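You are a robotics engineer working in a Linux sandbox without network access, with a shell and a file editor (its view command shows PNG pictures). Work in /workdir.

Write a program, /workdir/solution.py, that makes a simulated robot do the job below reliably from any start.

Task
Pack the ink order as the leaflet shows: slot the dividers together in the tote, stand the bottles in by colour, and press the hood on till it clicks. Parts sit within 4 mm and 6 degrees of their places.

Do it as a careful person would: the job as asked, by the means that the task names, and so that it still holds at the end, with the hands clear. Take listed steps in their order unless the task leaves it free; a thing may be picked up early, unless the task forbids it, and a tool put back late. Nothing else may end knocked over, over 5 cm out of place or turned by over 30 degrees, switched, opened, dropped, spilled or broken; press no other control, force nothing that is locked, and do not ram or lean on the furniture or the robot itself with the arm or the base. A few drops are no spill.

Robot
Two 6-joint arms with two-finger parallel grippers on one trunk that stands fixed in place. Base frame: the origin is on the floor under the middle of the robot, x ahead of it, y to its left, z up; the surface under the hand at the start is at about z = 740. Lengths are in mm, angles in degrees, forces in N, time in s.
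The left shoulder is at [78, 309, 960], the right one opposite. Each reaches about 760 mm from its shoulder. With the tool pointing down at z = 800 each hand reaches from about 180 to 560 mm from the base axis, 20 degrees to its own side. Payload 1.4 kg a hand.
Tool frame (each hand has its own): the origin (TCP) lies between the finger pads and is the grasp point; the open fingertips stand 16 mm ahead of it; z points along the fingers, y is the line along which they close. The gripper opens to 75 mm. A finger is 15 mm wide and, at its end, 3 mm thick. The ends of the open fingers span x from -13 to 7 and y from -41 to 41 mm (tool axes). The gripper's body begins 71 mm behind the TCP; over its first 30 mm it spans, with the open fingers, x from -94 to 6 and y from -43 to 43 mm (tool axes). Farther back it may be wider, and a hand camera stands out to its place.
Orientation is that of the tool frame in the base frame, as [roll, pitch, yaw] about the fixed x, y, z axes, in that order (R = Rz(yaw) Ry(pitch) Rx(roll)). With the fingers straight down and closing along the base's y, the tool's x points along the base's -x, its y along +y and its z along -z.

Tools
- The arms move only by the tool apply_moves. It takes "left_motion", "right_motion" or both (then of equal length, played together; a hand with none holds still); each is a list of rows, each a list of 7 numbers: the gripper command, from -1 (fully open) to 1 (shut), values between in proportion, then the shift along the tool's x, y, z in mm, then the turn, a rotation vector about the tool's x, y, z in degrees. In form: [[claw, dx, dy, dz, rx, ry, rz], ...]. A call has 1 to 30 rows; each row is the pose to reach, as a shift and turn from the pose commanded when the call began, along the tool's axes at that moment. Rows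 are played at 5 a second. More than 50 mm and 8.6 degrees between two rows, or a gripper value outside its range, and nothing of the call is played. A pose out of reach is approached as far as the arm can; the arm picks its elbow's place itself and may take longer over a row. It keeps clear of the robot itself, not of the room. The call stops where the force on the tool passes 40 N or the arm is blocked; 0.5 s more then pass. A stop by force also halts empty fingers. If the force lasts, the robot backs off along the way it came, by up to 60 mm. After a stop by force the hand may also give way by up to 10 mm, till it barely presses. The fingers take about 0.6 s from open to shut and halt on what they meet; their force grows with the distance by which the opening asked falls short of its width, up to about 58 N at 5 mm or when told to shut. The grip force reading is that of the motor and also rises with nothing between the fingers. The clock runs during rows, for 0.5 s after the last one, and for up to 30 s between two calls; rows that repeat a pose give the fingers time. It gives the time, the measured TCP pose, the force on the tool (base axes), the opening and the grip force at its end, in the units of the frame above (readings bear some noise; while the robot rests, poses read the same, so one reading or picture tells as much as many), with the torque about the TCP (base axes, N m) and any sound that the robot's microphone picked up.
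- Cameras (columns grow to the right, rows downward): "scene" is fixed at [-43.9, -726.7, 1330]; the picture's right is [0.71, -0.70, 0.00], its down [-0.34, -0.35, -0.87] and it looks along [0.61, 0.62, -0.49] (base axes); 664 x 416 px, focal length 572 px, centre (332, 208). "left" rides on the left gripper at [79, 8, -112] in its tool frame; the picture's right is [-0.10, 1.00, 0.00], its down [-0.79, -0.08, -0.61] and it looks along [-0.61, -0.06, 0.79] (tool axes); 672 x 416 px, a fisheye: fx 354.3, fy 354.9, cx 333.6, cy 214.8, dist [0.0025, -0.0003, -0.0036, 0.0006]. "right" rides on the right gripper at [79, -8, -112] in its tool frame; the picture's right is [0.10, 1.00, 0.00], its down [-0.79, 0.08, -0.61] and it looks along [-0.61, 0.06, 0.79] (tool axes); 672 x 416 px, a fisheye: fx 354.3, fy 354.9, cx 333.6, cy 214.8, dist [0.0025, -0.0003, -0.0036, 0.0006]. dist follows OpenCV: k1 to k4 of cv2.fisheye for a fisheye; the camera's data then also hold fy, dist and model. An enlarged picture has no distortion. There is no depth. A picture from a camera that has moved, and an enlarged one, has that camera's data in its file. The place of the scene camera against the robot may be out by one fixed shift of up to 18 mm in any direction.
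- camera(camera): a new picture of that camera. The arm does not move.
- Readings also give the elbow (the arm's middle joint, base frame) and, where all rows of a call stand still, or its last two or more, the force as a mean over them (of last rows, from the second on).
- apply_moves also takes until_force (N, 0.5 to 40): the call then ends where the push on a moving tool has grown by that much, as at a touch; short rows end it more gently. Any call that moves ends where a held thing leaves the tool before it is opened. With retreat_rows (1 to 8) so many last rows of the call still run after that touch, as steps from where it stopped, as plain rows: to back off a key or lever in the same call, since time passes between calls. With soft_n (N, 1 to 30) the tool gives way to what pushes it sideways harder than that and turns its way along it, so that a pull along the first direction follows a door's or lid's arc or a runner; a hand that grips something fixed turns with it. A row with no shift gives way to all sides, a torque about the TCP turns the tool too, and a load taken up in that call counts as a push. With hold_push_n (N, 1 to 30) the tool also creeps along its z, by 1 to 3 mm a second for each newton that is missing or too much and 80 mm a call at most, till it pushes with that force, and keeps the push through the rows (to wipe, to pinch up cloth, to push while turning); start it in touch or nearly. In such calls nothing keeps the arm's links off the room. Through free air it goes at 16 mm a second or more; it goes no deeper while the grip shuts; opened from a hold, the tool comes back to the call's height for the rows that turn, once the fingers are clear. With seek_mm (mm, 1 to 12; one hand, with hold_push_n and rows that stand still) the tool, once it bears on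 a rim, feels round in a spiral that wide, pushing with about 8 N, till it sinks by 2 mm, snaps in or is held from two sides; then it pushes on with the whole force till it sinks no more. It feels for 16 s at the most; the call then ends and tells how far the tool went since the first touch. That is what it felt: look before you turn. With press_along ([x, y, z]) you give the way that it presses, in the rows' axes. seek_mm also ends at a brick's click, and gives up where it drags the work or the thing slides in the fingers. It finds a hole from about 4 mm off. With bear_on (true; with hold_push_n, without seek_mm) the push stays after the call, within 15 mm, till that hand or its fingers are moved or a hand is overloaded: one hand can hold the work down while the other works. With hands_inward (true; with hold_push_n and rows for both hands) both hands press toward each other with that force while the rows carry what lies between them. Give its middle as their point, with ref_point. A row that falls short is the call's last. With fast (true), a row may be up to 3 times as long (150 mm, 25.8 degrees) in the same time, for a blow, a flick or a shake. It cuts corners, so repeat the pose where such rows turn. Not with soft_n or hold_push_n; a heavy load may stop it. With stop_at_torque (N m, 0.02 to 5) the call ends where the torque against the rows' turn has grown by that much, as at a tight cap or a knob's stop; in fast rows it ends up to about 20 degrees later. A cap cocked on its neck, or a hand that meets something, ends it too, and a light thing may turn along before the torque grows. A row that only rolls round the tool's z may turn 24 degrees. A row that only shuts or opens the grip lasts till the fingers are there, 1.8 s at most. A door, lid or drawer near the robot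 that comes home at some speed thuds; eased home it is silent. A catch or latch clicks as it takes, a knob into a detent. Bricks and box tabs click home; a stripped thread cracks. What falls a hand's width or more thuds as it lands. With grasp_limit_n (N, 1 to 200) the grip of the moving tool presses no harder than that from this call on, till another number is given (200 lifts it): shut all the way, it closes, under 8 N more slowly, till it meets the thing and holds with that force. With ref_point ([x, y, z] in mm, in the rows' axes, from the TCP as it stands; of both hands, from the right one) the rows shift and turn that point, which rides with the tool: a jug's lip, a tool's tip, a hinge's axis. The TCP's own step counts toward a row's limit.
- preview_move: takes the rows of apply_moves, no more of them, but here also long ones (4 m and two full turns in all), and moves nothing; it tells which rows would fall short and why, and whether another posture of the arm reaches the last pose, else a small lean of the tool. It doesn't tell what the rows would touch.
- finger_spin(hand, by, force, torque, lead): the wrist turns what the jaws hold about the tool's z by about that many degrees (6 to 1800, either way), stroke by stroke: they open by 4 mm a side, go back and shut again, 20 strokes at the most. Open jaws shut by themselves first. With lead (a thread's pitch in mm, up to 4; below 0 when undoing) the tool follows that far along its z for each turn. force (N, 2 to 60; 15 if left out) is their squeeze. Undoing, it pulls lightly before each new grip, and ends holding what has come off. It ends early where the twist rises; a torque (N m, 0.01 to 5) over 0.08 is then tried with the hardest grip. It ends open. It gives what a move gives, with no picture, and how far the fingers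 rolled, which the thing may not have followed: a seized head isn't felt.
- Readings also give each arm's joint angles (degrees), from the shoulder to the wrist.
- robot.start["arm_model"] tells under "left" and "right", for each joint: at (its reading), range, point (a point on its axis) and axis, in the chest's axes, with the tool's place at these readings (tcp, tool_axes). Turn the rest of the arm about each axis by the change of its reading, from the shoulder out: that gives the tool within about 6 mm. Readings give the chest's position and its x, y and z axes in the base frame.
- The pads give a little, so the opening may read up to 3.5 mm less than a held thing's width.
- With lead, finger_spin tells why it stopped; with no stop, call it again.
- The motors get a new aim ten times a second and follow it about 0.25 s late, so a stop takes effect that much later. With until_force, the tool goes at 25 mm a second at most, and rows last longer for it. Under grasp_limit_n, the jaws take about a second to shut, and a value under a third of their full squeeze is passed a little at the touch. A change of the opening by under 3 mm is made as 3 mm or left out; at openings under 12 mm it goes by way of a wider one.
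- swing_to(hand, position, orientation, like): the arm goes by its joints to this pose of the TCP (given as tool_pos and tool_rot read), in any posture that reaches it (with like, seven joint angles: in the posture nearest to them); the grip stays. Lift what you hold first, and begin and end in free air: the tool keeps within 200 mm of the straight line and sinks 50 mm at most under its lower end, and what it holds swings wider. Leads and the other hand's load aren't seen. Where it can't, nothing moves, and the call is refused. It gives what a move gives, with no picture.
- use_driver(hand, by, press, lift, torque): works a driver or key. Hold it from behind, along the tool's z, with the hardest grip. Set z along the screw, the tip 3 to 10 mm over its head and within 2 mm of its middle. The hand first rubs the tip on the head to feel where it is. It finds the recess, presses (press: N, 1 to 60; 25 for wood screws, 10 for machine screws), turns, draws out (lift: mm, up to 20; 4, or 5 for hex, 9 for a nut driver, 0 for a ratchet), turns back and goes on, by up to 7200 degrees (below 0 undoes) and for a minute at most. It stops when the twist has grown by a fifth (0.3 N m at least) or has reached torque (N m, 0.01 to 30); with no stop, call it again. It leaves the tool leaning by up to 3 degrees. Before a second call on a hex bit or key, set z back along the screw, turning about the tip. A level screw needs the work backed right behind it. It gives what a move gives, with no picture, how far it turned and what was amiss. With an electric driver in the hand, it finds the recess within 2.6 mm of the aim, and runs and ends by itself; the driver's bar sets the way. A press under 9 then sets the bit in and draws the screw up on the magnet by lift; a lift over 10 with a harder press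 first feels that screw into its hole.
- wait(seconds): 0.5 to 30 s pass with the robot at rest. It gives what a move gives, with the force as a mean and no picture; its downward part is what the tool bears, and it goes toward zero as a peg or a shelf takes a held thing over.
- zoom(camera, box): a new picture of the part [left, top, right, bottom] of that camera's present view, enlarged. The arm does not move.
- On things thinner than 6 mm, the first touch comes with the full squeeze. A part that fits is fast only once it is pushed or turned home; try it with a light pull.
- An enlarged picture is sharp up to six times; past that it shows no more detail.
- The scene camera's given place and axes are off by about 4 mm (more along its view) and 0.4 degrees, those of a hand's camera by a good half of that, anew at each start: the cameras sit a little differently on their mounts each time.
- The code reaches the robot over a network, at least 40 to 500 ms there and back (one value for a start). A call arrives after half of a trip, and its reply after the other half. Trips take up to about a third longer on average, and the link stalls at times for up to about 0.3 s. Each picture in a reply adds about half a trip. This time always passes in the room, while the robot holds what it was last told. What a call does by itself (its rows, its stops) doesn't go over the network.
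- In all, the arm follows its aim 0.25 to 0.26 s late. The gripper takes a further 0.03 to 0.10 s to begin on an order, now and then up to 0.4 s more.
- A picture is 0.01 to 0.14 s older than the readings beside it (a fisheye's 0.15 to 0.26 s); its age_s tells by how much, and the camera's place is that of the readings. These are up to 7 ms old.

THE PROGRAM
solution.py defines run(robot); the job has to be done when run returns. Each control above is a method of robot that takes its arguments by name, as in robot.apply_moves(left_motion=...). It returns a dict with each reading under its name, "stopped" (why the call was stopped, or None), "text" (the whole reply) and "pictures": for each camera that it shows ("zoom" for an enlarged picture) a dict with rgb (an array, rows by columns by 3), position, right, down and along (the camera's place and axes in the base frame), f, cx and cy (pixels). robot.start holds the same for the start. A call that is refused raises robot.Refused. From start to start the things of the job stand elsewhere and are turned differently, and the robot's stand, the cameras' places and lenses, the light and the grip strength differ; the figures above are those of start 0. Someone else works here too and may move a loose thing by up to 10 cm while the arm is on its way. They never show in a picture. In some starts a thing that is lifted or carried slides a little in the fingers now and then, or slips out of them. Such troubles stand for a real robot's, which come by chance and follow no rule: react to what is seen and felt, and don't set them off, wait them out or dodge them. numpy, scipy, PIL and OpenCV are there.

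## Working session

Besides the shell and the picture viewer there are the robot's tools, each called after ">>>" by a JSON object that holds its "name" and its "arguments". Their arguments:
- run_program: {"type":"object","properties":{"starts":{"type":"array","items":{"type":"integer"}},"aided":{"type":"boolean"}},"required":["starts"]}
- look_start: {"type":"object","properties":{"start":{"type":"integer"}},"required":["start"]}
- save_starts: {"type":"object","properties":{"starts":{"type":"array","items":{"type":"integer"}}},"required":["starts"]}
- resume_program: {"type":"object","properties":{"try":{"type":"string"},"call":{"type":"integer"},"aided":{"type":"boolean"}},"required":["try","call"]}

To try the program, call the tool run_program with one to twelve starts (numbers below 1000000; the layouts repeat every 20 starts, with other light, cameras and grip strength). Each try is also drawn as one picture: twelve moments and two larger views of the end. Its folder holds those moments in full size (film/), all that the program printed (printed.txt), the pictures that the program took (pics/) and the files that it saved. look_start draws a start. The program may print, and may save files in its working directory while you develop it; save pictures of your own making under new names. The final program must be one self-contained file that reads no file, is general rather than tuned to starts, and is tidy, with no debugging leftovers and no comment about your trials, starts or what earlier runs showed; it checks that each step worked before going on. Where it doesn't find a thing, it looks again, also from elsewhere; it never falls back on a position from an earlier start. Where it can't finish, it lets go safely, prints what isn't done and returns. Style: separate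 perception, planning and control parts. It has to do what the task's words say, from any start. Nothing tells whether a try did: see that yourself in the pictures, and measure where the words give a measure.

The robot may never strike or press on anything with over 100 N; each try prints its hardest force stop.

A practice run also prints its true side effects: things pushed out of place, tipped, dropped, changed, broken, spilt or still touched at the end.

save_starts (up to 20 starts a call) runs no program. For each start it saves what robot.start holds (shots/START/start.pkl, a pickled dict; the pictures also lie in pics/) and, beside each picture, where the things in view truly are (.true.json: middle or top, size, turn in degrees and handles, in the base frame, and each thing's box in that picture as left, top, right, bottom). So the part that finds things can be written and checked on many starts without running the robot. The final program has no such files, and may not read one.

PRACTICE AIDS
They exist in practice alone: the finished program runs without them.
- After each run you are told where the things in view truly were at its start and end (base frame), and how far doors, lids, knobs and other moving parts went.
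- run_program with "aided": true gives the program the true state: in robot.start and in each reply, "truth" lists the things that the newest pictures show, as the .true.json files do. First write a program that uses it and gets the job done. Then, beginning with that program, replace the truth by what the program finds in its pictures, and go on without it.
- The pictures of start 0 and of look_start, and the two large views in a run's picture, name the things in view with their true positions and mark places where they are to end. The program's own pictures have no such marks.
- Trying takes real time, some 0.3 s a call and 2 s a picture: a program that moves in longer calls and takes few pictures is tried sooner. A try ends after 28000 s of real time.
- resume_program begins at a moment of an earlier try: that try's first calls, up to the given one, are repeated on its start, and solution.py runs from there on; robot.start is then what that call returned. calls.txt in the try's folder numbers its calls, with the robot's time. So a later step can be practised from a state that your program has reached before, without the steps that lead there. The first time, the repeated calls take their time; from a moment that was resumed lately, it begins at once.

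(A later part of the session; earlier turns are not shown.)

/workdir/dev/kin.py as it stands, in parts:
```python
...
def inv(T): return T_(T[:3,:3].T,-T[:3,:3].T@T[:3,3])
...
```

View /workdir/tmp/a.png

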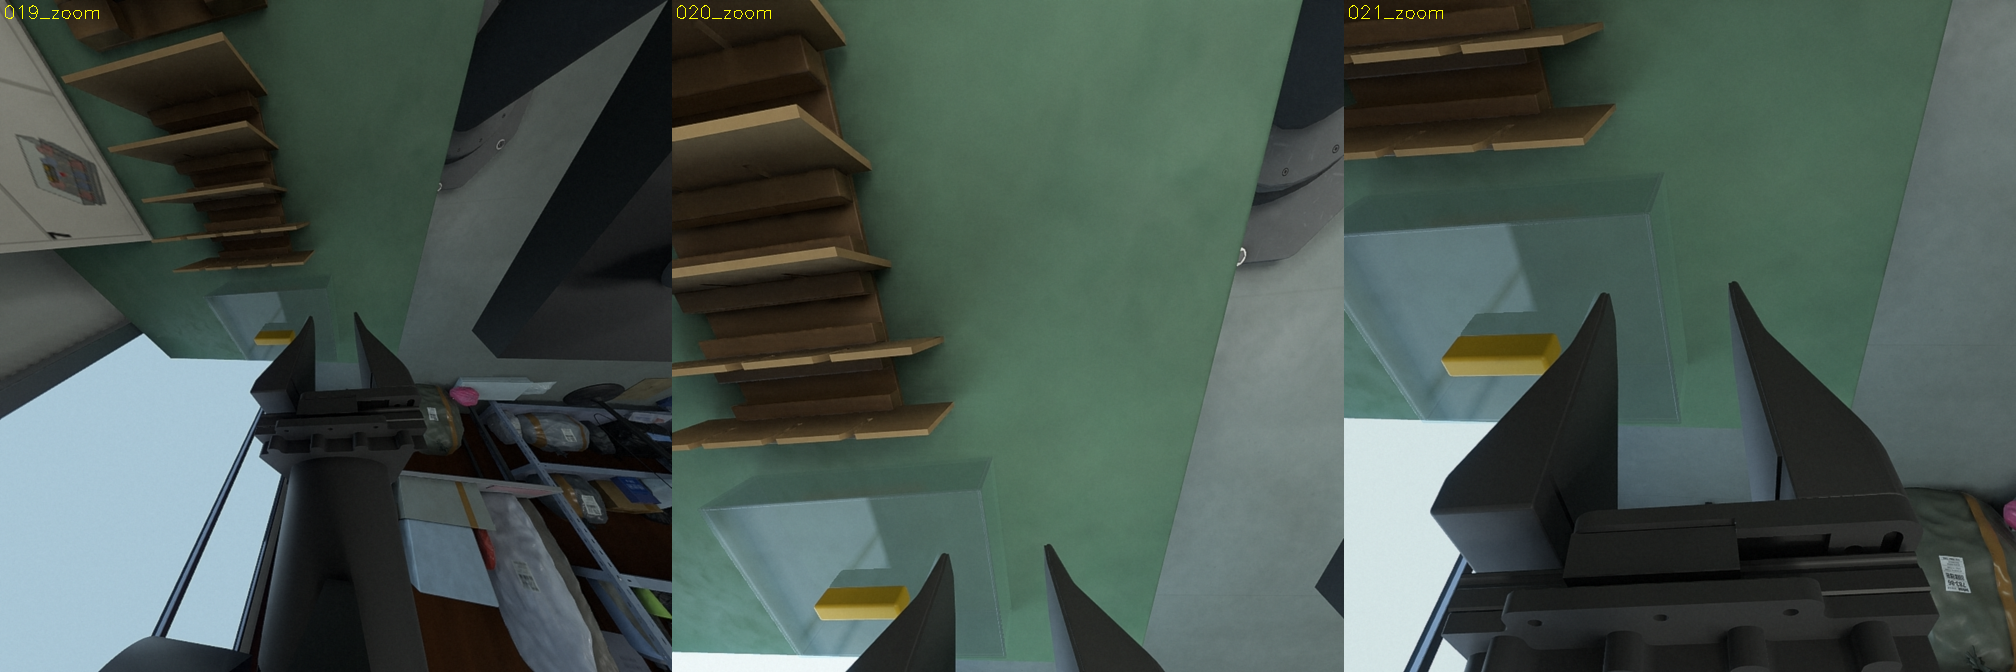

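```bash
cd /workdir; mkdir -p src; cat > src/10_geometry.py <<'E'
import itertools
from dataclasses import dataclass, field

import cv2
import numpy as np
from scipy.optimize import least_squares
from scipy.spatial import ConvexHull
from scipy.spatial.transform import Rotation

# =============================================================================
# Geometry.  Lengths are in mm, angles in degrees, poses are 4 x 4 matrices.
# =============================================================================

UP = np.array([0.0, 0.0, 1.0])


def turn(vector):
    """Rotation matrix of a rotation vector."""
    return cv2.Rodrigues(np.radians(np.asarray(vector, float)))[0]


def turn_of(matrix):
    """Rotation vector of a rotation matrix."""
    return Rotation.from_matrix(matrix[:3, :3]).as_rotvec(degrees=True)


def pose(position=(0, 0, 0), rotation=None):
    result = np.eye(4)
    result[:3, 3] = position
    if rotation is not None:
        result[:3, :3] = rotation
    return result


def upright(position, yaw=0.0):
    return pose(position, turn([0, 0, yaw]))


def yaw_of(frame):
    return np.degrees(np.arctan2(frame[1, 0], frame[0, 0]))


def inverse(frame):
    return pose(-frame[:3, :3].T @ frame[:3, 3], frame[:3, :3].T)


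def apply(frame, points):
    return np.asarray(points, float) @ frame[:3, :3].T + frame[:3, 3]


def nudge(frame, step):
    """The frame after a shift and a turn along its own axes."""
    return frame @ pose(step[:3], turn(step[3:]))


def offset(start, end):
    """The shift and turn, along the axes of start, that lead to end."""
    change = inverse(start) @ end
    return np.r_[change[:3, 3], turn_of(change)]


def shifted(frame, shift):
    return pose(shift) @ frame


def nearest_rotation(columns):
    u, _, v = np.linalg.svd(np.array(columns, float).T)
    return u @ v


def unit(vectors):
    return vectors / (np.linalg.norm(vectors, axis=-1, keepdims=True) + 1e-12)


def angle_between(a, b):
    return np.degrees(np.arccos(np.clip(unit(a) @ unit(b), -1, 1)))


def wrap(angle, period=360.0):
    return (angle + period / 2) % period - period / 2


def tool_rotation(heading, lean):
    """Fingers down and closing level, leaning forward along the heading."""
    return turn([0, 0, heading]) @ turn([0, -lean, 0]) @ np.diag([-1.0, 1.0, -1.0])


class Solid:
    """A convex piece of one material: its bounding planes and its edges."""

    def __init__(self, corners, material, edged=True):
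        self.corners = np.array(corners, float)
        self.material = material
        hull = ConvexHull(self.corners)
        self.planes = np.unique(hull.equations.round(5), axis=0)
        self.edges = []
        for face, others in enumerate(hull.neighbors if edged else []):
            for other in others[others > face]:
                if hull.equations[face, :3] @ hull.equations[other, :3] < 0.98:
                    ends = np.intersect1d(hull.simplices[face], hull.simplices[other])
                    self.edges.append(self.corners[ends])


def block(xs, ys, zs, material, edged=True):
    return Solid(list(itertools.product(xs, ys, zs)), material, edged)


class Body:
    """A rigid thing, made of convex solids."""

    def __init__(self, solids):
        self.solids = solids
        self.materials = np.array([solid.material for solid in solids])
        most = max(len(solid.planes) for solid in solids)
        self.planes = np.array([np.resize(s.planes, (most, 4)) for s in solids], np.float32)
        corners = np.vstack([solid.corners for solid in solids])
        self.middle = (corners.min(0) + corners.max(0)) / 2
        self.radius = np.linalg.norm(corners - self.middle, axis=1).max()

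    def outline(self, eye, spacing):
        """Points along the edges, with the edges' directions."""
        points, directions = [np.zeros((0, 3))], [np.zeros((0, 3))]
        for start, end in (edge for solid in self.solids for edge in solid.edges):
            length = np.linalg.norm(end - start)
            if length > 2.5:
                count = int(np.ceil(length / spacing))
                points.append(start + np.outer((np.arange(count) + 0.5) / count, end - start))
                directions.append(np.tile((end - start) / length, (count, 1)))
        return np.vstack(points), np.vstack(directions)

    def hit(self, eye, rays):
        """Distance, material and face normal where unit rays first meet the body."""
        distance = np.full(len(rays), np.inf)
        material = np.zeros(len(rays), int)
        normal = np.zeros((len(rays), 3))
        to_middle = self.middle - eye
        ahead = np.maximum(rays @ to_middle, 0)
        near = np.flatnonzero(to_middle @ to_middle - ahead ** 2 < self.radius ** 2)
        if len(near):
            height = self.planes[..., :3] @ eye.astype(np.float32) + self.planes[..., 3]
            slope = self.planes[..., :3] @ rays[near].T.astype(np.float32) + np.float32(1e-9)
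            crossing = -height[..., None] / slope
            entries = np.where(slope < 0, crossing, np.float32(-np.inf))
            entry = entries.max(1)
            leave = np.where(slope > 0, crossing, np.float32(np.inf)).min(1)
            entry[(entry > leave) | (entry < 0)] = np.inf
            first, index = entry.argmin(0), np.arange(len(near))
            distance[near] = entry[first, index]
            material[near] = self.materials[first]
            normal[near] = self.planes[first, entries[first, :, index].argmax(1), :3]
        return distance, material, normal

    def clearance(self, points):
        """A lower bound on each point's distance from the body; negative inside."""
        heights = self.planes[..., :3] @ points.T.astype(np.float32) + self.planes[..., 3:]
        return heights.max(1).min(0)


class RoundBody(Body):
    """A body turned about its z axis, from bands (r0, z0, r1, z1, material)."""

    def __init__(self, bands):
        self.bands = bands
        angles = np.linspace(0, 2 * np.pi, 20, endpoint=False)
        ring = 1.006 * np.c_[np.cos(angles), np.sin(angles)]
        super().__init__([
            Solid([[*(r * p), z] for r, z in ((r0, z0), (r1, z1)) for p in ring], material, False)
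            for r0, z0, r1, z1, material in bands])

    def outline(self, eye, spacing):
        points, directions = [], []
        for r, z in {end for band in self.bands for end in (band[:2], band[2:4])}:
            angles = np.linspace(0, 2 * np.pi, int(2 * np.pi * r / spacing), endpoint=False)
            points.append(np.c_[r * np.cos(angles), r * np.sin(angles), np.full(len(angles), z)])
            directions.append(np.c_[-np.sin(angles), np.cos(angles), 0 * angles])
        for r0, z0, r1, z1, _ in self.bands:
            grazing = (r0 + (r1 - r0) / (z1 - z0) * (eye[2] - z0)) / (np.hypot(*eye[:2]) + 1e-9)
            count = int(np.ceil((z1 - z0) / spacing))
            for side in (-1, 1) if abs(grazing) < 1 else ():
                angle = np.arctan2(eye[1], eye[0]) + side * np.arccos(grazing)
                start, end = (np.array([r * np.cos(angle), r * np.sin(angle), z])
                              for r, z in ((r0, z0), (r1, z1)))
                points.append(start + np.outer((np.arange(count) + 0.5) / count, end - start))
                directions.append(np.tile(unit(end - start), (count, 1)))
        return np.vstack(points), np.vstack(directions)
E
cat > src/20_models.py <<'E'


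# =============================================================================
# The shapes of the things and of the hand.
# =============================================================================

OTHER, HAND, PLASTIC, WOOD, CARD, LABEL, BLACK, BLUE, RED, YELLOW, CLEAR, GREEN = range(12)

TOTE_SIZE = dict(a=74.5, b=99.5, zf=10.0, zt=64.0, t=3.0, flat=0.8, zc=60.0, zl=51.0, fw=8.5, ft=4.5,
                 na=93.4, nb=120.0, nz=5.5, bz=17.5, ri=2.1, ro=5.2, rd=5.6, zr=63.0, zk=58.0, bl=34.0, bw=15.6,
                 la=60.5, l0=14.0, l1=39.0, g=25.0)


def tote_body(a, b, zf, zt, t, flat, zc, zl, fw, ft, na, nb, nz, bz, ri, ro, rd, zr, zk, bl, bw, la, l0, l1, g):
    solids = [block((-na, na), (-nb, nb), (0, nz), WOOD),
              block((-a - t, a + t), (-b - t, b + t), (nz, zf), PLASTIC),
              block((-a - t - 0.2, -a - t), (-la, la), (l0, l1), LABEL)]
    section = [(0, zf), (t, zf), (t, zc), (flat, zt), (0, zt)]
    for s in (-1, 1):
        solids += [
            Solid([(s * (a + d), e * (b + d), z) for d, z in section for e in (-1, 1)], PLASTIC),
            Solid([(e * (a + d), s * (b + d), z) for d, z in section for e in (-1, 1)], PLASTIC),
            block((s * (a + t), s * (a + fw)), (-b - t, b + t), (zl - ft, zl), PLASTIC),
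            block((-a - fw, a + fw), (s * (b + t), s * (b + fw)), (zl - ft, zl), PLASTIC)]
        for e in (-1, 1):
            solids += [
                block((e * na, e * (na - bw)), (s * (nb - bw), s * (nb - bw - bl)), (nz, bz), WOOD),
                block((e * na, e * (na - bw - bl)), (s * nb, s * (nb - bw)), (nz, bz), WOOD)]
            rib = [(ri, zf), (ro, zf), (ro, zr), (ro - 0.3, zr), (ri, zk)]
            solids += [Solid([(e * g + k * d, s * y, z) for d, z in rib for y in (b, b - rd)], PLASTIC)
                       for k in (-1, 1)]
    return Body(solids)


def hand_body(opening, margin=0.0):
    """Fingers, body and camera boom in the tool frame, grown by a margin."""
    half, m = opening / 2, margin
    sections = [(16 + m, -8, 4, 2.5), (0, -24, 5, 5.5), (-30, -55, 5.5, 14.5), (-58, -95, 6, 23)]
    solids = [block((-95 - m, 7 + m), (-max(43, half + 24) - m, max(43, half + 24) + m), (-92, -56 + m), HAND, False),
              block((-86, -14 + m), (-30 - m, 30 + m), (-200, -92), HAND, False)]
    for s in (-1, 1):
        solids += [Solid([(x, s * y, z) for z, x0, x1, thick in pair
                          for x in (x0 - m, x1 + m) for y in (half - m, half + thick + m)], HAND, False)
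                   for pair in zip(sections, sections[1:])]
    return Body(solids)
E
cat > src/30_vision.py <<'E'


# =============================================================================
# Perception, part 1: pictures, colours, and fitting shapes to their edges.
# =============================================================================

# For each material the range of log(red / green) and log(blue / green).
HUES = {
    PLASTIC: ((-0.36, 0.04), (0.00, 0.36)),
    WOOD: ((0.02, 0.75), (-0.80, -0.15)),
    CARD: ((-0.05, 0.55), (-0.85, -0.15)),
    LABEL: ((-0.20, 0.20), (-0.22, 0.18)),
    BLACK: ((-0.28, 0.22), (-0.25, 0.28)),
    BLUE: ((-1.50, -0.15), (0.42, 1.60)),
    RED: ((0.70, 3.00), (-0.50, 0.60)),
    YELLOW: ((0.00, 0.45), (-3.00, -0.80)),
    GREEN: ((-0.70, -0.20), (-0.48, -0.08)),
}


def likeness(rgb, material):
    """How well colours agree with a material, from 0 to 1."""
    if material not in HUES:
        return np.ones(rgb.shape[:-1], np.float32)
    logs = np.log(rgb + np.float32(6))
    miss = 0
    for channel, (low, high) in zip((0, 2), HUES[material]):
        hue = logs[..., channel] - logs[..., 1]
        miss = miss + (hue - np.clip(hue, low, high)) ** 2
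    return np.exp(-miss / np.float32(2 * 0.06 ** 2))


class View:
    """A picture with its camera.  Points are given in the camera's frame."""

    def __init__(self, picture):
        self.rgb = picture["rgb"].astype(np.float32)
        axes = nearest_rotation([picture[name] for name in ("right", "down", "along")])
        self.camera = pose(picture["position"], axes)
        self.focal = np.array([picture["f"], picture.get("fy", picture["f"])])
        self.centre = np.array([picture["cx"], picture["cy"]]) - 0.5
        self.fisheye = picture.get("model") == "fisheye"
        self.distortion = np.array(picture["dist"] if self.fisheye else np.zeros(4), float)
        self.size = np.array(self.rgb.shape[1::-1])

    def _bend(self, angle):
        return 1 + sum(k * angle ** (2 * i + 2) for i, k in enumerate(self.distortion))

    def project(self, points):
        points = np.asarray(points, float)
        if not self.fisheye:
            return points[..., :2] / np.maximum(points[..., 2:], 1e-3) * self.focal + self.centre
        angle = np.arctan2(np.linalg.norm(points[..., :2], axis=-1, keepdims=True), points[..., 2:])
        return unit(points[..., :2]) * angle * self._bend(angle) * self.focal + self.centre

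    def rays(self, pixels):
        flat = (np.asarray(pixels, float) - self.centre) / self.focal
        if not self.fisheye:
            return unit(np.concatenate([flat, np.ones_like(flat[..., :1])], -1))
        bent = np.linalg.norm(flat, axis=-1, keepdims=True)
        angle = bent / self._bend(bent)
        return np.concatenate([unit(flat) * np.sin(angle), np.cos(angle)], -1)

    def contains(self, pixels, border=0):
        return np.all((pixels >= border) & (pixels <= self.size - 1 - border), axis=-1)

    def sample(self, pixels):
        """Colours at an array of (rows, columns, 2) pixel places."""
        return cv2.remap(self.rgb, pixels.astype(np.float32), None, cv2.INTER_LINEAR,
                         borderMode=cv2.BORDER_REPLICATE)


def trace(placed, rays):
    """What rays from the camera meet among (body, pose in the camera's frame) pairs."""
    distance = np.full(len(rays), 1e5)
    material, owner = np.full(len(rays), OTHER), np.full(len(rays), -1)
    normal = np.zeros((len(rays), 3))
    for index, (body, frame) in enumerate(placed):
        found = body.hit(inverse(frame)[:3, 3], rays @ frame[:3, :3])
        nearer = found[0] < distance
        distance[nearer], material[nearer], owner[nearer] = found[0][nearer], found[1][nearer], index
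        normal[nearer] = found[2][nearer] @ frame[:3, :3].T
    return distance, material, normal, owner


class EdgeSet:
    """The visible edge points of one body, and the picture's edges that may be theirs."""

    CANDIDATES = 6

    def __init__(self, view, placed, index, reach, spacing=4.0):
        self.view, self.index = view, index
        self._predict(placed, spacing)
        self._search(reach)

    def _predict(self, placed, spacing):
        view, (body, frame) = self.view, placed[self.index]
        points, directions = body.outline(inverse(frame)[:3, 3], spacing)
        seen = apply(frame, points)
        pixels = view.project(seen)
        along = view.project(apply(frame, points + 0.5 * directions)) - pixels
        keep = view.contains(pixels, 5) & (seen[:, 2] > 5) & (np.linalg.norm(along, axis=1) > 0.15)
        keep[keep] = trace(placed, unit(seen[keep]))[0] > np.linalg.norm(seen[keep], axis=1) - 1.5
        points, seen, pixels = points[keep], seen[keep], pixels[keep]
        across = unit(along[keep]) @ np.array([[0.0, 1.0], [-1.0, 0.0]])
        rays = [view.rays(pixels + step * across) for step in (-3.0, -1.0, 1.0, 3.0)]
        depth, material, normal, owner = (
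            part.reshape(4, len(points), *part.shape[1:]) for part in trace(placed, np.vstack(rays)))

        def step_between(i, j):
            gap = np.abs(np.sum((rays[j] * depth[j][:, None] - rays[i] * depth[i][:, None]) * normal[i], 1))
            return (gap > 4) & ((owner[i] >= 0) | (owner[j] >= 0)) | (material[i] != material[j])

        def crease_between(i, j):
            return np.linalg.norm(normal[i] - normal[j], axis=1) > 0.45

        crowded = step_between(0, 1) | step_between(2, 3)
        busy = crease_between(0, 1) | crease_between(2, 3)
        keep = ~crowded & (step_between(1, 2) | crease_between(1, 2) & ~busy)
        keep &= (material != HAND).all(0) & (owner[1:3] == self.index).any(0)
        _, first = np.unique(np.round(points[keep] / 0.3), axis=0, return_index=True)
        keep = np.flatnonzero(keep)[first]
        self.points, self.pixels, self.across = points[keep], pixels[keep], across[keep]
        self.sides = material[1:3, keep]
        self.scale = view.focal[0] / np.linalg.norm(seen[keep], axis=1)

    def _search(self, reach):
        count = len(self.points)
        self.places, self.merits = np.zeros((2, count, self.CANDIDATES))
        if not count:
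            return
        half = int(np.clip(reach * np.median(self.scale), 5, 70))
        steps = np.arange(-half - 2, half + 3.0)
        line = self.pixels[:, None] + steps[:, None] * self.across[:, None]
        along = self.across[:, None, ::-1] * [1, -1]
        profile = np.mean([self.view.sample(line + k * along) for k in (-2.4, -0.8, 0.8, 2.4)], 0)
        slope = np.linalg.norm(profile[:, 2:] - profile[:, :-2], axis=2)
        before, here, after = slope[:, :-2], slope[:, 1:-1], slope[:, 2:]
        sides = profile[:, :-4], profile[:, 4:]
        contrast = np.maximum(here - 2.0, 0) / (8 + 0.1 * profile[:, 2:-2].mean(2))
        merit = contrast / (contrast + 0.6) * ((here >= before) & (here > after))
        merit *= self.view.contains(line[:, 2:-2], 2)
        for colours, materials in zip(sides, self.sides):
            for material in np.unique(materials):
                rows = materials == material
                merit[rows] *= 0.05 + 0.95 * likeness(colours[rows], material)
        peak = steps[2:-2] + np.clip(0.5 * (after - before) / (2 * here - before - after + 1e-6), -1, 1)
        best = np.argsort(-merit, axis=1)[:, :self.CANDIDATES]
        self.merits = np.take_along_axis(merit, best, 1)
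        self.places = np.take_along_axis(peak, best, 1)

    def moved(self, frame):
        """How far each point has moved across its edge, in pixels, with the body at frame."""
        return np.sum((self.view.project(apply(frame, self.points)) - self.pixels) * self.across, 1)

    def pull(self, frame, blur):
        """For each point the way to its likeliest edge, and a weight."""
        sigma = np.maximum(blur * self.scale, 0.8)[:, None]
        gaps = self.places - self.moved(frame)[:, None]
        belief = self.merits * np.exp(-0.5 * (gaps / sigma) ** 2)
        total = belief.sum(1)
        return (belief * gaps).sum(1) / (total + 1e-9), total / (total + 0.15) / sigma[:, 0] ** 2

    def support(self, frame):
        """For each point the merit of the edge that it lies on."""
        gaps = self.places - self.moved(frame)[:, None]
        return (self.merits * np.exp(-0.5 * (gaps / 1.2) ** 2)).max(1, initial=0)


@dataclass
class Fit:
    frame: np.ndarray      # the body's pose in the camera's frame
    support: float         # the mean merit of the edges under its outline, 0 to 1
    points: int
    doubt: np.ndarray      # standard deviations of its shift and turn


def fit_body(view, body, expected, spread, others=(), reach=8.0, start=None, spacing=4.0):
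    """Fit one body to the picture's edges, among other bodies that may hide it.

    spread is the doubt about the expected pose: standard deviations of the shift
    and turn along the body's axes, or their covariance.  reach is how far its
    outline may be from the picture's, in mm.
    """
    spread = np.asarray(spread, float)
    prior = np.linalg.inv(spread) if spread.ndim == 2 else np.diag(spread ** -2.0)
    frame, information = expected if start is None else start, prior
    while True:
        edges = EdgeSet(view, [(body, frame), *others], 0, reach, spacing)
        if len(edges.points) < 8:
            return Fit(frame, 0.0, len(edges.points), np.full(6, np.inf))
        for blur in reach * np.array([0.5, 0.35, 0.25, 0.18, 0.12, 0.12]):
            gaps, weights = edges.pull(frame, blur)
            now = edges.moved(frame)
            slopes = np.array([edges.moved(nudge(frame, 0.01 * e)) - now for e in np.eye(6)]) / 0.01
            weights = weights * spacing / 12.0
            information = prior + (slopes * weights) @ slopes.T
            wish = slopes @ (weights * gaps) + prior @ offset(frame, expected)
            frame = nudge(frame, np.linalg.solve(information, wish))
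        if reach < 2.0:
            return Fit(frame, float(edges.support(frame).mean()), len(edges.points),
                       np.sqrt(np.diag(np.linalg.inv(information))))
        reach /= 2.5
E
cat > dev/dl.py <<'E'
import glob,json,pickle,sys,time
for _f in sorted(glob.glob('/workdir/src/[0-9]*.py')):
    exec(compile(open(_f).read(),_f,'exec'),globals())
np.set_printoptions(precision=2,suppress=True,linewidth=170)
def load(run,i):
    f=glob.glob(f'/workdir/runs/{run}*/pics/{i:03d}_*.png')[0]
    p=json.load(open(f[:-4]+'.json'));p['rgb']=cv2.imread(f)[:,:,::-1]
    return View(p)
def draw(view,placed,idx=(0,),s=1,gain=None):
    im=view.rgb[:,:,::-1]
    im=np.clip(255*(im/np.percentile(im,98))**0.8,0,255).astype(np.uint8)
    im=cv2.resize(im,None,fx=s,fy=s,interpolation=cv2.INTER_CUBIC)
    for i in idx:
        e=EdgeSet(view,placed,i,1.5,3.0); sup=e.support(placed[i][1])
        for p,q in zip(e.pixels,sup):
            cv2.circle(im,tuple(int(round(x)) for x in ((p+.5)*s-.5)*8),int(8*(1 if s==1 else 1.3)),(0,255,0) if q>.25 else (0,0,255),-1,cv2.LINE_AA,3)
    return im
def tile(ims,cols,out='/workdir/tmp/a.png',scale=1):
    H=max(i.shape[0] for i in ims);W=max(i.shape[1] for i in ims)
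    ims=[np.pad(i,((0,H-i.shape[0]),(0,W-i.shape[1]),(0,0))) for i in ims]
    while len(ims)%cols: ims.append(ims[0]*0)
    im=np.vstack([np.hstack(ims[i:i+cols]) for i in range(0,len(ims),cols)])
    if scale!=1: im=cv2.resize(im,None,fx=scale,fy=scale,interpolation=cv2.INTER_AREA)
    cv2.imwrite(out,im)
def mount(side):
    s=1 if side=='left' else -1
    return pose([79,8*s,-112],nearest_rotation([[-.1*s,1,0],[-.79,-.08*s,-.61],[-.61,-.06*s,.79]]))
def label(im,t):
    cv2.putText(im,t,(3,18),0,.55,(0,255,255),1,cv2.LINE_AA);return im
E
cat > tmp/cal.py <<'E'
import sys;sys.path.insert(0,'dev')
from dl import *
init={0:[538.7,-14.27,734.86,0.73,-0.83,0.02],1:[529.14,-9.79,738.69,-0.32,1.17,-0.1],2:[528.54,-5.63,747.85,-1.51,1.92,1.69],3:[544.15,9.54,752.76,2.79,-4.51,-0.52],4:[539.35,7.79,745.79,2.52,-2.08,-0.1]}
G=[([49,50,51],0,None),([17,18,19],1,'left'),([22,23,24],2,'left'),([41,42,43,44],3,'right'),([34,35,36],4,'right'),([13,14,15],1,'left'),([30,31,32],4,'right')]
P=dict(TOTE_SIZE);keys=[k for k in P if k not in('g','flat')]
T=[];V=[]
for ids,k,side in G:
    vs=[load('005',i) for i in ids];v=np.array(init[k]);t=inverse(vs[0].camera)@pose(v[:3],turn(v[3:]))
    oth=[(hand_body(75,3),inverse(mount(side)))] if side else []
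    t0=time.time();f=fit_body(vs[0],tote_body(**P),t,[15,15,15,4,4,4],oth,reach=12);print(ids,f.support,f.points,f.doubt,offset(t,f.frame),time.time()-t0)
    T.append(f.frame);V.append((vs,oth))
# joint refinement of shape: shape Jacobian from barycentric tracking of edge points
def pts(P):
    return np.array([e for s in tote_body(**P).solids for e in s.edges if 0] ) 
def corners(P): return np.vstack([s.corners for s in tote_body(**P).solids])
for it in range(6):
    B=tote_body(**P);C=corners(P);dC=np.array([corners({**P,k:P[k]+.01})-C for k in keys])/.01
    E=[];o=0
    for s in B.solids:
        for e in s.edges: E.append([o+np.argmin(np.abs(s.corners-p).sum(1)) for p in e])
        o+=len(s.corners)
    E=np.array(E);A=C[E[:,0]];D=C[E[:,1]]-A
    n=len(keys)+6*len(G);H=np.eye(n)*1e-2;g=np.zeros(n)
    for gi,(vs,oth) in enumerate(V):
        for v in vs:
            if v.fisheye: continue
            e=EdgeSet(v,[(B,T[gi]),*oth],0,2.5 if it<3 else 1.2,2.0)
            if len(e.points)<10: continue
            gaps,w=e.pull(T[gi],1.0 if it<2 else .5 if it<4 else .25);now=e.moved(T[gi])
            lam=np.clip(((e.points[:,None]-A)*D).sum(2)/(D*D).sum(1),0,1);d=np.linalg.norm(A+lam[...,None]*D-e.points[:,None],axis=2);j=d.argmin(1);l=lam[np.arange(len(j)),j][:,None]
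            J=np.zeros((n,len(gaps)));p0=e.points.copy()
            for ki in range(len(keys)):
                e.points=p0+.01*((1-l)*dC[ki][E[j,0]]+l*dC[ki][E[j,1]]);J[ki]=(e.moved(T[gi])-now)/.01
            e.points=p0
            J[len(keys)+6*gi:len(keys)+6*gi+6]=np.array([e.moved(nudge(T[gi],.01*x))-now for x in np.eye(6)])/.01
            H+=(J*w)@J.T;g+=J@(w*gaps)
    H[keys.index('b'),keys.index('b')]+=1e6
    x=np.linalg.solve(H+np.diag([2.]*len(keys)+[0]*6*len(G)),g)
    for k,d in zip(keys,x): P[k]+=d
    T=[nudge(t,x[len(keys)+6*i:len(keys)+6*i+6]) for i,t in enumerate(T)]
    print({k:round(float(v),2) for k,v in P.items()})
for t,(vs,oth) in zip(T,V): w=vs[0].camera@t;print(w[:3,3],turn_of(w))
B=tote_body(**P)
tile([draw(V[g][0][i],[(B,T[g]),*V[g][1]]) for g,i in [(0,0),(1,1),(2,1),(3,1),(3,2),(5,2)]],3)
E
python3 tmp/cal.py
```

```text
[49, 50, 51] 0.6473307180085984 1217 [0.17 0.07 0.46 0.09 0.09 0.03] [ 2.8  -2.29 -6.37 -0.98  0.79 -0.1 ] 0.13877606391906738
[17, 18, 19] 0.6411789827198873 449 [0.11 0.31 0.18 0.17 0.12 0.09] [-0.55  0.25  1.23 -0.14  0.45 -0.14] 0.08257317543029785
[22, 23, 24] 0.5673669509763292 539 [0.24 0.23 0.39 0.15 0.13 0.09] [-0.37 -1.63 -7.36  1.94 -0.27 -1.36] 0.12459444999694824
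[41, 42, 43, 44] 0.6249910343410233 991 [0.15 0.12 0.12 0.11 0.06 0.12] [-1.71 -0.69 -2.27 -0.06  2.02 -0.17] 0.1415846347808838
[34, 35, 36] 0.6555803839217911 437 [0.1  0.27 0.16 0.12 0.13 0.08] [ 0.03  0.96  0.55 -0.47 -0.44 -0.24] 0.07950615882873535
[13, 14, 15] 0.6172974056572256 614 [0.12 0.18 0.19 0.09 0.12 0.06] [-1.43  0.72  1.08  0.23  0.63  0.07] 0.10821533203125
[30, 31, 32] 0.6544052052540738 731 [0.11 0.21 0.2  0.08 0.11 0.05] [ 4.48 -1.2   1.87 -1.48 -0.08 -0.11] 0.11225652694702148
{'a': 74.46, 'b': 99.5, 'zf': 8.88, 'zt': 62.78, 't': 3.03, 'flat': 0.8, 'zc': 59.29, 'zl': 50.09, 'fw': 8.69, 'ft': 4.65, 'na': 93.8, 'nb': 119.49, 'nz': 4.9, 'bz': 17.56, 'ri': 1.93, 'ro': 5.26, 'rd': 5.66, 'zr': 61.86, 'zk': 56.87, 'bl': 33.92, 'bw': 15.57, 'la': 60.22, 'l0': 14.08, 'l1': 38.71, 'g': 25.0}
{'a': 74.47, 'b': 99.5, 'zf': 8.23, 'zt': 62.13, 't': 3.08, 'flat': 0.8, 'zc': 58.82, 'zl': 49.61, 'fw': 8.76, 'ft': 4.78, 'na': 94.04, 'nb': 119.28, 'nz': 4.55, 'bz': 17.51, 'ri': 1.89, 'ro': 5.28, 'rd': 5.71, 'zr': 61.29, 'zk': 56.14, 'bl': 33.97, 'bw': 15.47, 'la': 60.12, 'l0': 13.76, 'l1': 38.49, 'g': 25.0}
{'a': 74.46, 'b': 99.5, 'zf': 7.96, 'zt': 61.92, 't': 3.15, 'flat': 0.8, 'zc': 58.83, 'zl': 49.5, 'fw': 8.95, 'ft': 4.89, 'na': 94.27, 'nb': 119.35, 'nz': 4.51, 'bz': 17.42, 'ri': 1.96, 'ro': 5.27, 'rd': 5.84, 'zr': 61.13, 'zk': 55.94, 'bl': 34.06, 'bw': 15.51, 'la': 60.12, 'l0': 13.67, 'l1': 38.21, 'g': 25.0}
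{'a': 74.45, 'b': 99.5, 'zf': 7.86, 'zt': 61.85, 't': 3.17, 'flat': 0.8, 'zc': 58.82, 'zl': 49.41, 'fw': 9.0, 'ft': 4.86, 'na': 94.33, 'nb': 119.37, 'nz': 4.48, 'bz': 17.34, 'ri': 1.99, 'ro': 5.27, 'rd': 5.89, 'zr': 61.11, 'zk': 55.88, 'bl': 34.06, 'bw': 15.55, 'la': 60.13, 'l0': 13.59, 'l1': 37.99, 'g': 25.0}
{'a': 74.49, 'b': 99.5, 'zf': 7.73, 'zt': 61.86, 't': 3.09, 'flat': 0.8, 'zc': 58.86, 'zl': 49.22, 'fw': 9.03, 'ft': 4.64, 'na': 94.35, 'nb': 119.34, 'nz': 4.51, 'bz': 17.24, 'ri': 2.0, 'ro': 5.25, 'rd': 5.97, 'zr': 61.1, 'zk': 55.88, 'bl': 34.1, 'bw': 15.54, 'la': 60.1, 'l0': 13.57, 'l1': 37.59, 'g': 25.0}
{'a': 74.5, 'b': 99.5, 'zf': 7.62, 'zt': 61.88, 't': 3.05, 'flat': 0.8, 'zc': 58.85, 'zl': 49.18, 'fw': 9.0, 'ft': 4.61, 'na': 94.35, 'nb': 119.3, 'nz': 4.48, 'bz': 17.22, 'ri': 2.0, 'ro': 5.25, 'rd': 6.0, 'zr': 61.08, 'zk': 55.81, 'bl': 34.1, 'bw': 15.54, 'la': 60.08, 'l0': 13.53, 'l1': 37.54, 'g': 25.0}
[541.25 -16.04 731.09] [ 0.25  0.08 -0.07]
[529.11 -10.97 740.65] [-0.91  1.13 -0.  ]
[529.45  -7.75 741.  ] [-0.11  1.28  0.25]
[541.75   9.07 753.29] [ 2.81 -2.73 -0.54]
[539.34   9.82 748.22] [ 2.12 -2.61 -0.43]
[528.81  -9.75 741.  ] [-0.49  1.16  0.02]
[544.11   7.44 749.12] [ 1.35 -2.71 -0.3 ]
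```

View /workdir/tmp/a.png

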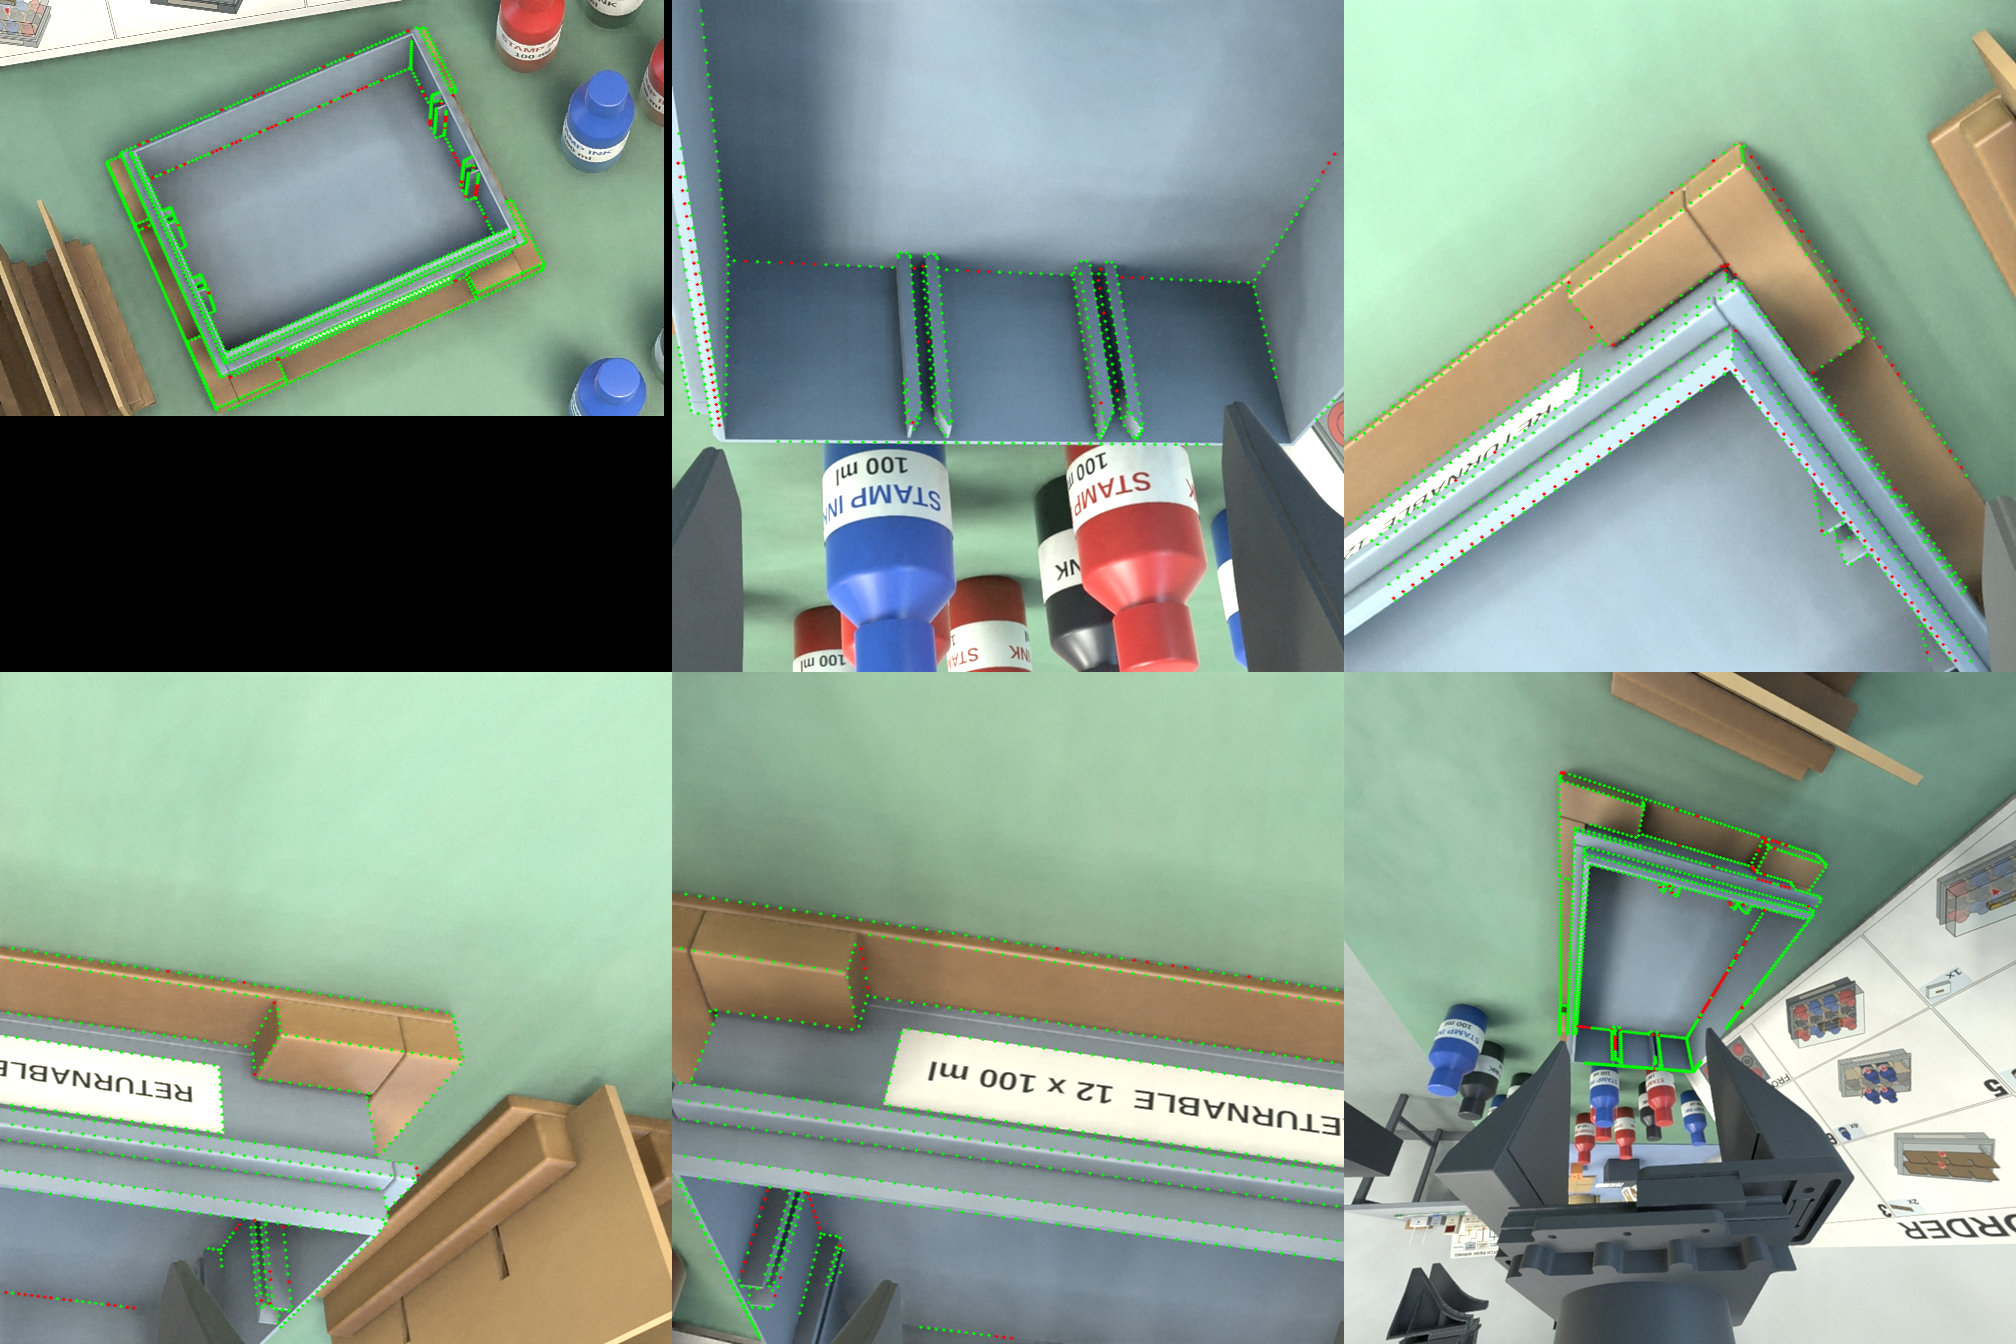

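```bash
cd /workdir; cat >> dev/dl.py <<'E'
def calibrate(make,P,fixed,groups,iters=6,verbose=True):
    """groups: list of [views, frame, others]; refines P and frames"""
    keys=[k for k in P if k not in fixed]
    for it in range(iters):
        B=make(**P);Bs=[make(**{**P,k:P[k]+.001}) for k in keys]
        n=len(keys)+6*len(groups);H=np.eye(n)*1e-2;g=np.zeros(n)
        for gi,(vs,T,oth) in enumerate(groups):
            eye=inverse(T)[:3,3];O=B.outline(eye,2.0001)[0]
            if isinstance(B,RoundBody):
                from scipy.spatial import cKDTree
                dO=[]
                for b in Bs:
                    o=b.outline(eye,2.0001)[0];d=o[cKDTree(o).query(O)[1]]-O;d[np.linalg.norm(d,axis=1)>.01]=0;dO.append(d*1000)
            else:
                corners=lambda b:np.vstack([s.corners for s in b.solids]);C=corners(B);E=[];o=0
                for s in B.solids:
                    for e in s.edges: E.append([o+np.argmin(np.abs(s.corners-p).sum(1)) for p in e])
                    o+=len(s.corners)
                E=np.array(E);A=C[E[:,0]];D=C[E[:,1]]-A;dC=[(corners(b)-C)*1000 for b in Bs]
            for v in vs:
                e=EdgeSet(v,[(B,T),*oth],0,3.5 if it<iters/2 else 1.2,2.0001)
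                if len(e.points)<10: continue
                gaps,w=e.pull(T,1.5 if it<iters/3 else .6 if it<iters*2/3 else .25);now=e.moved(T);p0=e.points.copy()
                if isinstance(B,RoundBody):
                    j=cKDTree(O).query(p0)[1];dP=[d[j] for d in dO]
                else:
                    lam=np.clip(((p0[:,None]-A)*D).sum(2)/(D*D).sum(1),0,1);d=np.linalg.norm(A+lam[...,None]*D-p0[:,None],axis=2);j=d.argmin(1);l=lam[np.arange(len(j)),j][:,None]
                    dP=[(1-l)*d[E[j,0]]+l*d[E[j,1]] for d in dC]
                J=np.zeros((n,len(gaps)))
                for ki in range(len(keys)):
                    e.points=p0+.01*dP[ki];J[ki]=(e.moved(T)-now)/.01
                e.points=p0
                J[len(keys)+6*gi:len(keys)+6*gi+6]=np.array([e.moved(nudge(T,.01*x))-now for x in np.eye(6)])/.01
                H+=(J*w)@J.T;g+=J@(w*gaps)
        x=np.linalg.solve(H+np.diag([.5]*len(keys)+[0]*6*len(groups)),g)
        for k,d in zip(keys,x): P[k]+=d
        for i,G in enumerate(groups): G[1]=nudge(G[1],x[len(keys)+6*i:len(keys)+6*i+6])
        if verbose and it>=iters-2: print({k:round(float(v),2) for k,v in P.items()})
    return P
def multi(view,body,T,spread,oth=(),n=12,reach=10,seed=0):
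    rng=np.random.default_rng(seed)
    fs=[fit_body(view,body,T,spread,oth,reach,start=nudge(T,rng.normal(size=6)*np.array(spread)*(.7 if i else 0))) for i in range(n)]
    return max(fs,key=lambda f:f.support*min(1,f.points/max(g.points for g in fs)*1.3))
E
cat > tmp/cal2.py <<'E'
import sys;sys.path.insert(0,'dev')
from dl import *
def divider(length,slots,up,h,t,sw,sd,cw,ch,T):
    S=[];xs=[-length/2,*slots,length/2]
    f=(lambda z:z) if up else (lambda z:h-z)
    def add(poly): S.append(Solid(apply(T,[(x,y,f(z)) for x,z in poly for y in(-t/2,t/2)]),CARD))
    add([(x,z) for x in(xs[0],xs[-1]) for z in (0,h-sd)])
    for i in range(len(xs)-1):
        l=[(xs[i],h-sd),(xs[i],h)] if i==0 else [(xs[i]+sw,h-sd),(xs[i]+sw,h-ch),(xs[i]+cw,h)]
        r=[(xs[i+1],h-sd),(xs[i+1],h)] if i==len(xs)-2 else [(xs[i+1]-sw,h-sd),(xs[i+1]-sw,h-ch),(xs[i+1]-cw,h)]
        add(l+r)
    return S
def rack(h,t,sw,sd,cw,ch,pl,ps,ll,ls,bx,by,bz,rx,r0,r1,rz,pitch,ssd):
    S=[block((-bx,bx),(-by,by),(6-bz,6),WOOD)]
    for i in range(5):
        y=(i-2)*pitch
        S+=divider(ls,[-ps,ps],False,h,t,sw,ssd,cw,ch,pose([0,y,6])) if i<3 else divider(ll,[-pl,0,pl],True,h,t,sw,sd,cw,ch,pose([0,y,6]))
        S+=[block((-rx,rx),(y+s*r0,y+s*r1),(6,rz),WOOD) for s in(-1,1)]
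    return Body(S)
P=dict(h=72,t=3,sw=2,sd=37,ssd=37,cw=5,ch=6,pl=50,ps=25,ll=197,ls=147,bx=58,by=92,bz=6,rx=55,r0=2,r1=12,rz=24,pitch=38)
R2=upright([527,237,740],-2);R9=upright([528,230,740],1)
G=[]
for run,ids,side,R,op in [('005',[9,10],'left',R2,75),('005',[22],'left',R2,75),('005',[32],'right',shifted(R2,[10,15,20]),75),('005',[42],'right',shifted(R2,[10,15,20]),75),('006',[20,19,21],'left',R9,38),('003',[4],None,shifted(R2,[10,-5,-8]),0),('006',[13],'left',R9,0)]:
    vs=[load(run,i) for i in ids];oth=[(hand_body(op,3),inverse(mount(side)))] if side else []
    f=multi(vs[0],rack(**P),inverse(vs[0].camera)@R,[10,10,10,3,3,3],oth);print(ids,f.support,f.points,offset(R,vs[0].camera@f.frame));G.append([vs,f.frame,oth])
calibrate(rack,P,['pitch'],G,12)
B=rack(**P)
tile([draw(G[g][0][i],[(B,G[g][1]),*G[g][2]]) for g,i in [(0,0),(0,1),(2,0),(3,0),(4,0),(5,0)]],3)
E
python3 tmp/cal2.py
```

```text
[9, 10] 0.69908197599428 607 [-4.56 -1.5  -1.13 -0.13  0.92  0.41]
[22] 0.5847112191913846 1028 [-6.95  1.87  0.94 -0.1   1.33  0.75]
[32] 0.5524460124134688 585 [ 0.66  1.61 -6.24  1.06 -2.65  0.07]
[42] 0.3886538683919083 250 [-5.74  0.79  7.4   3.24 -2.76  0.95]
[20, 19, 21] 0.24541670315274441 963 [-1.52  0.1  -2.48  1.54  4.23 -1.38]
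[4] 0.6636691094650415 1597 [-3.   -1.39 -1.13  0.18  0.16  0.35]
[13] 0.58863862739397 517 [-23.72  -1.26 -16.89   0.29   5.96  -1.33]
{'h': 72.11, 't': 3.19, 'sw': 2.07, 'sd': 36.81, 'ssd': 36.63, 'cw': 4.94, 'ch': 6.26, 'pl': 50.1, 'ps': 25.18, 'll': 197.42, 'ls': 147.36, 'bx': 60.69, 'by': 94.9, 'bz': -0.19, 'rx': 55.82, 'r0': 2.13, 'r1': 11.8, 'rz': 23.99, 'pitch': 38.0}
{'h': 72.16, 't': 3.19, 'sw': 2.07, 'sd': 36.81, 'ssd': 36.66, 'cw': 4.94, 'ch': 6.26, 'pl': 50.11, 'ps': 25.19, 'll': 197.48, 'ls': 147.42, 'bx': 60.67, 'by': 94.88, 'bz': -0.17, 'rx': 55.84, 'r0': 2.14, 'r1': 11.81, 'rz': 24.01, 'pitch': 38.0}
```

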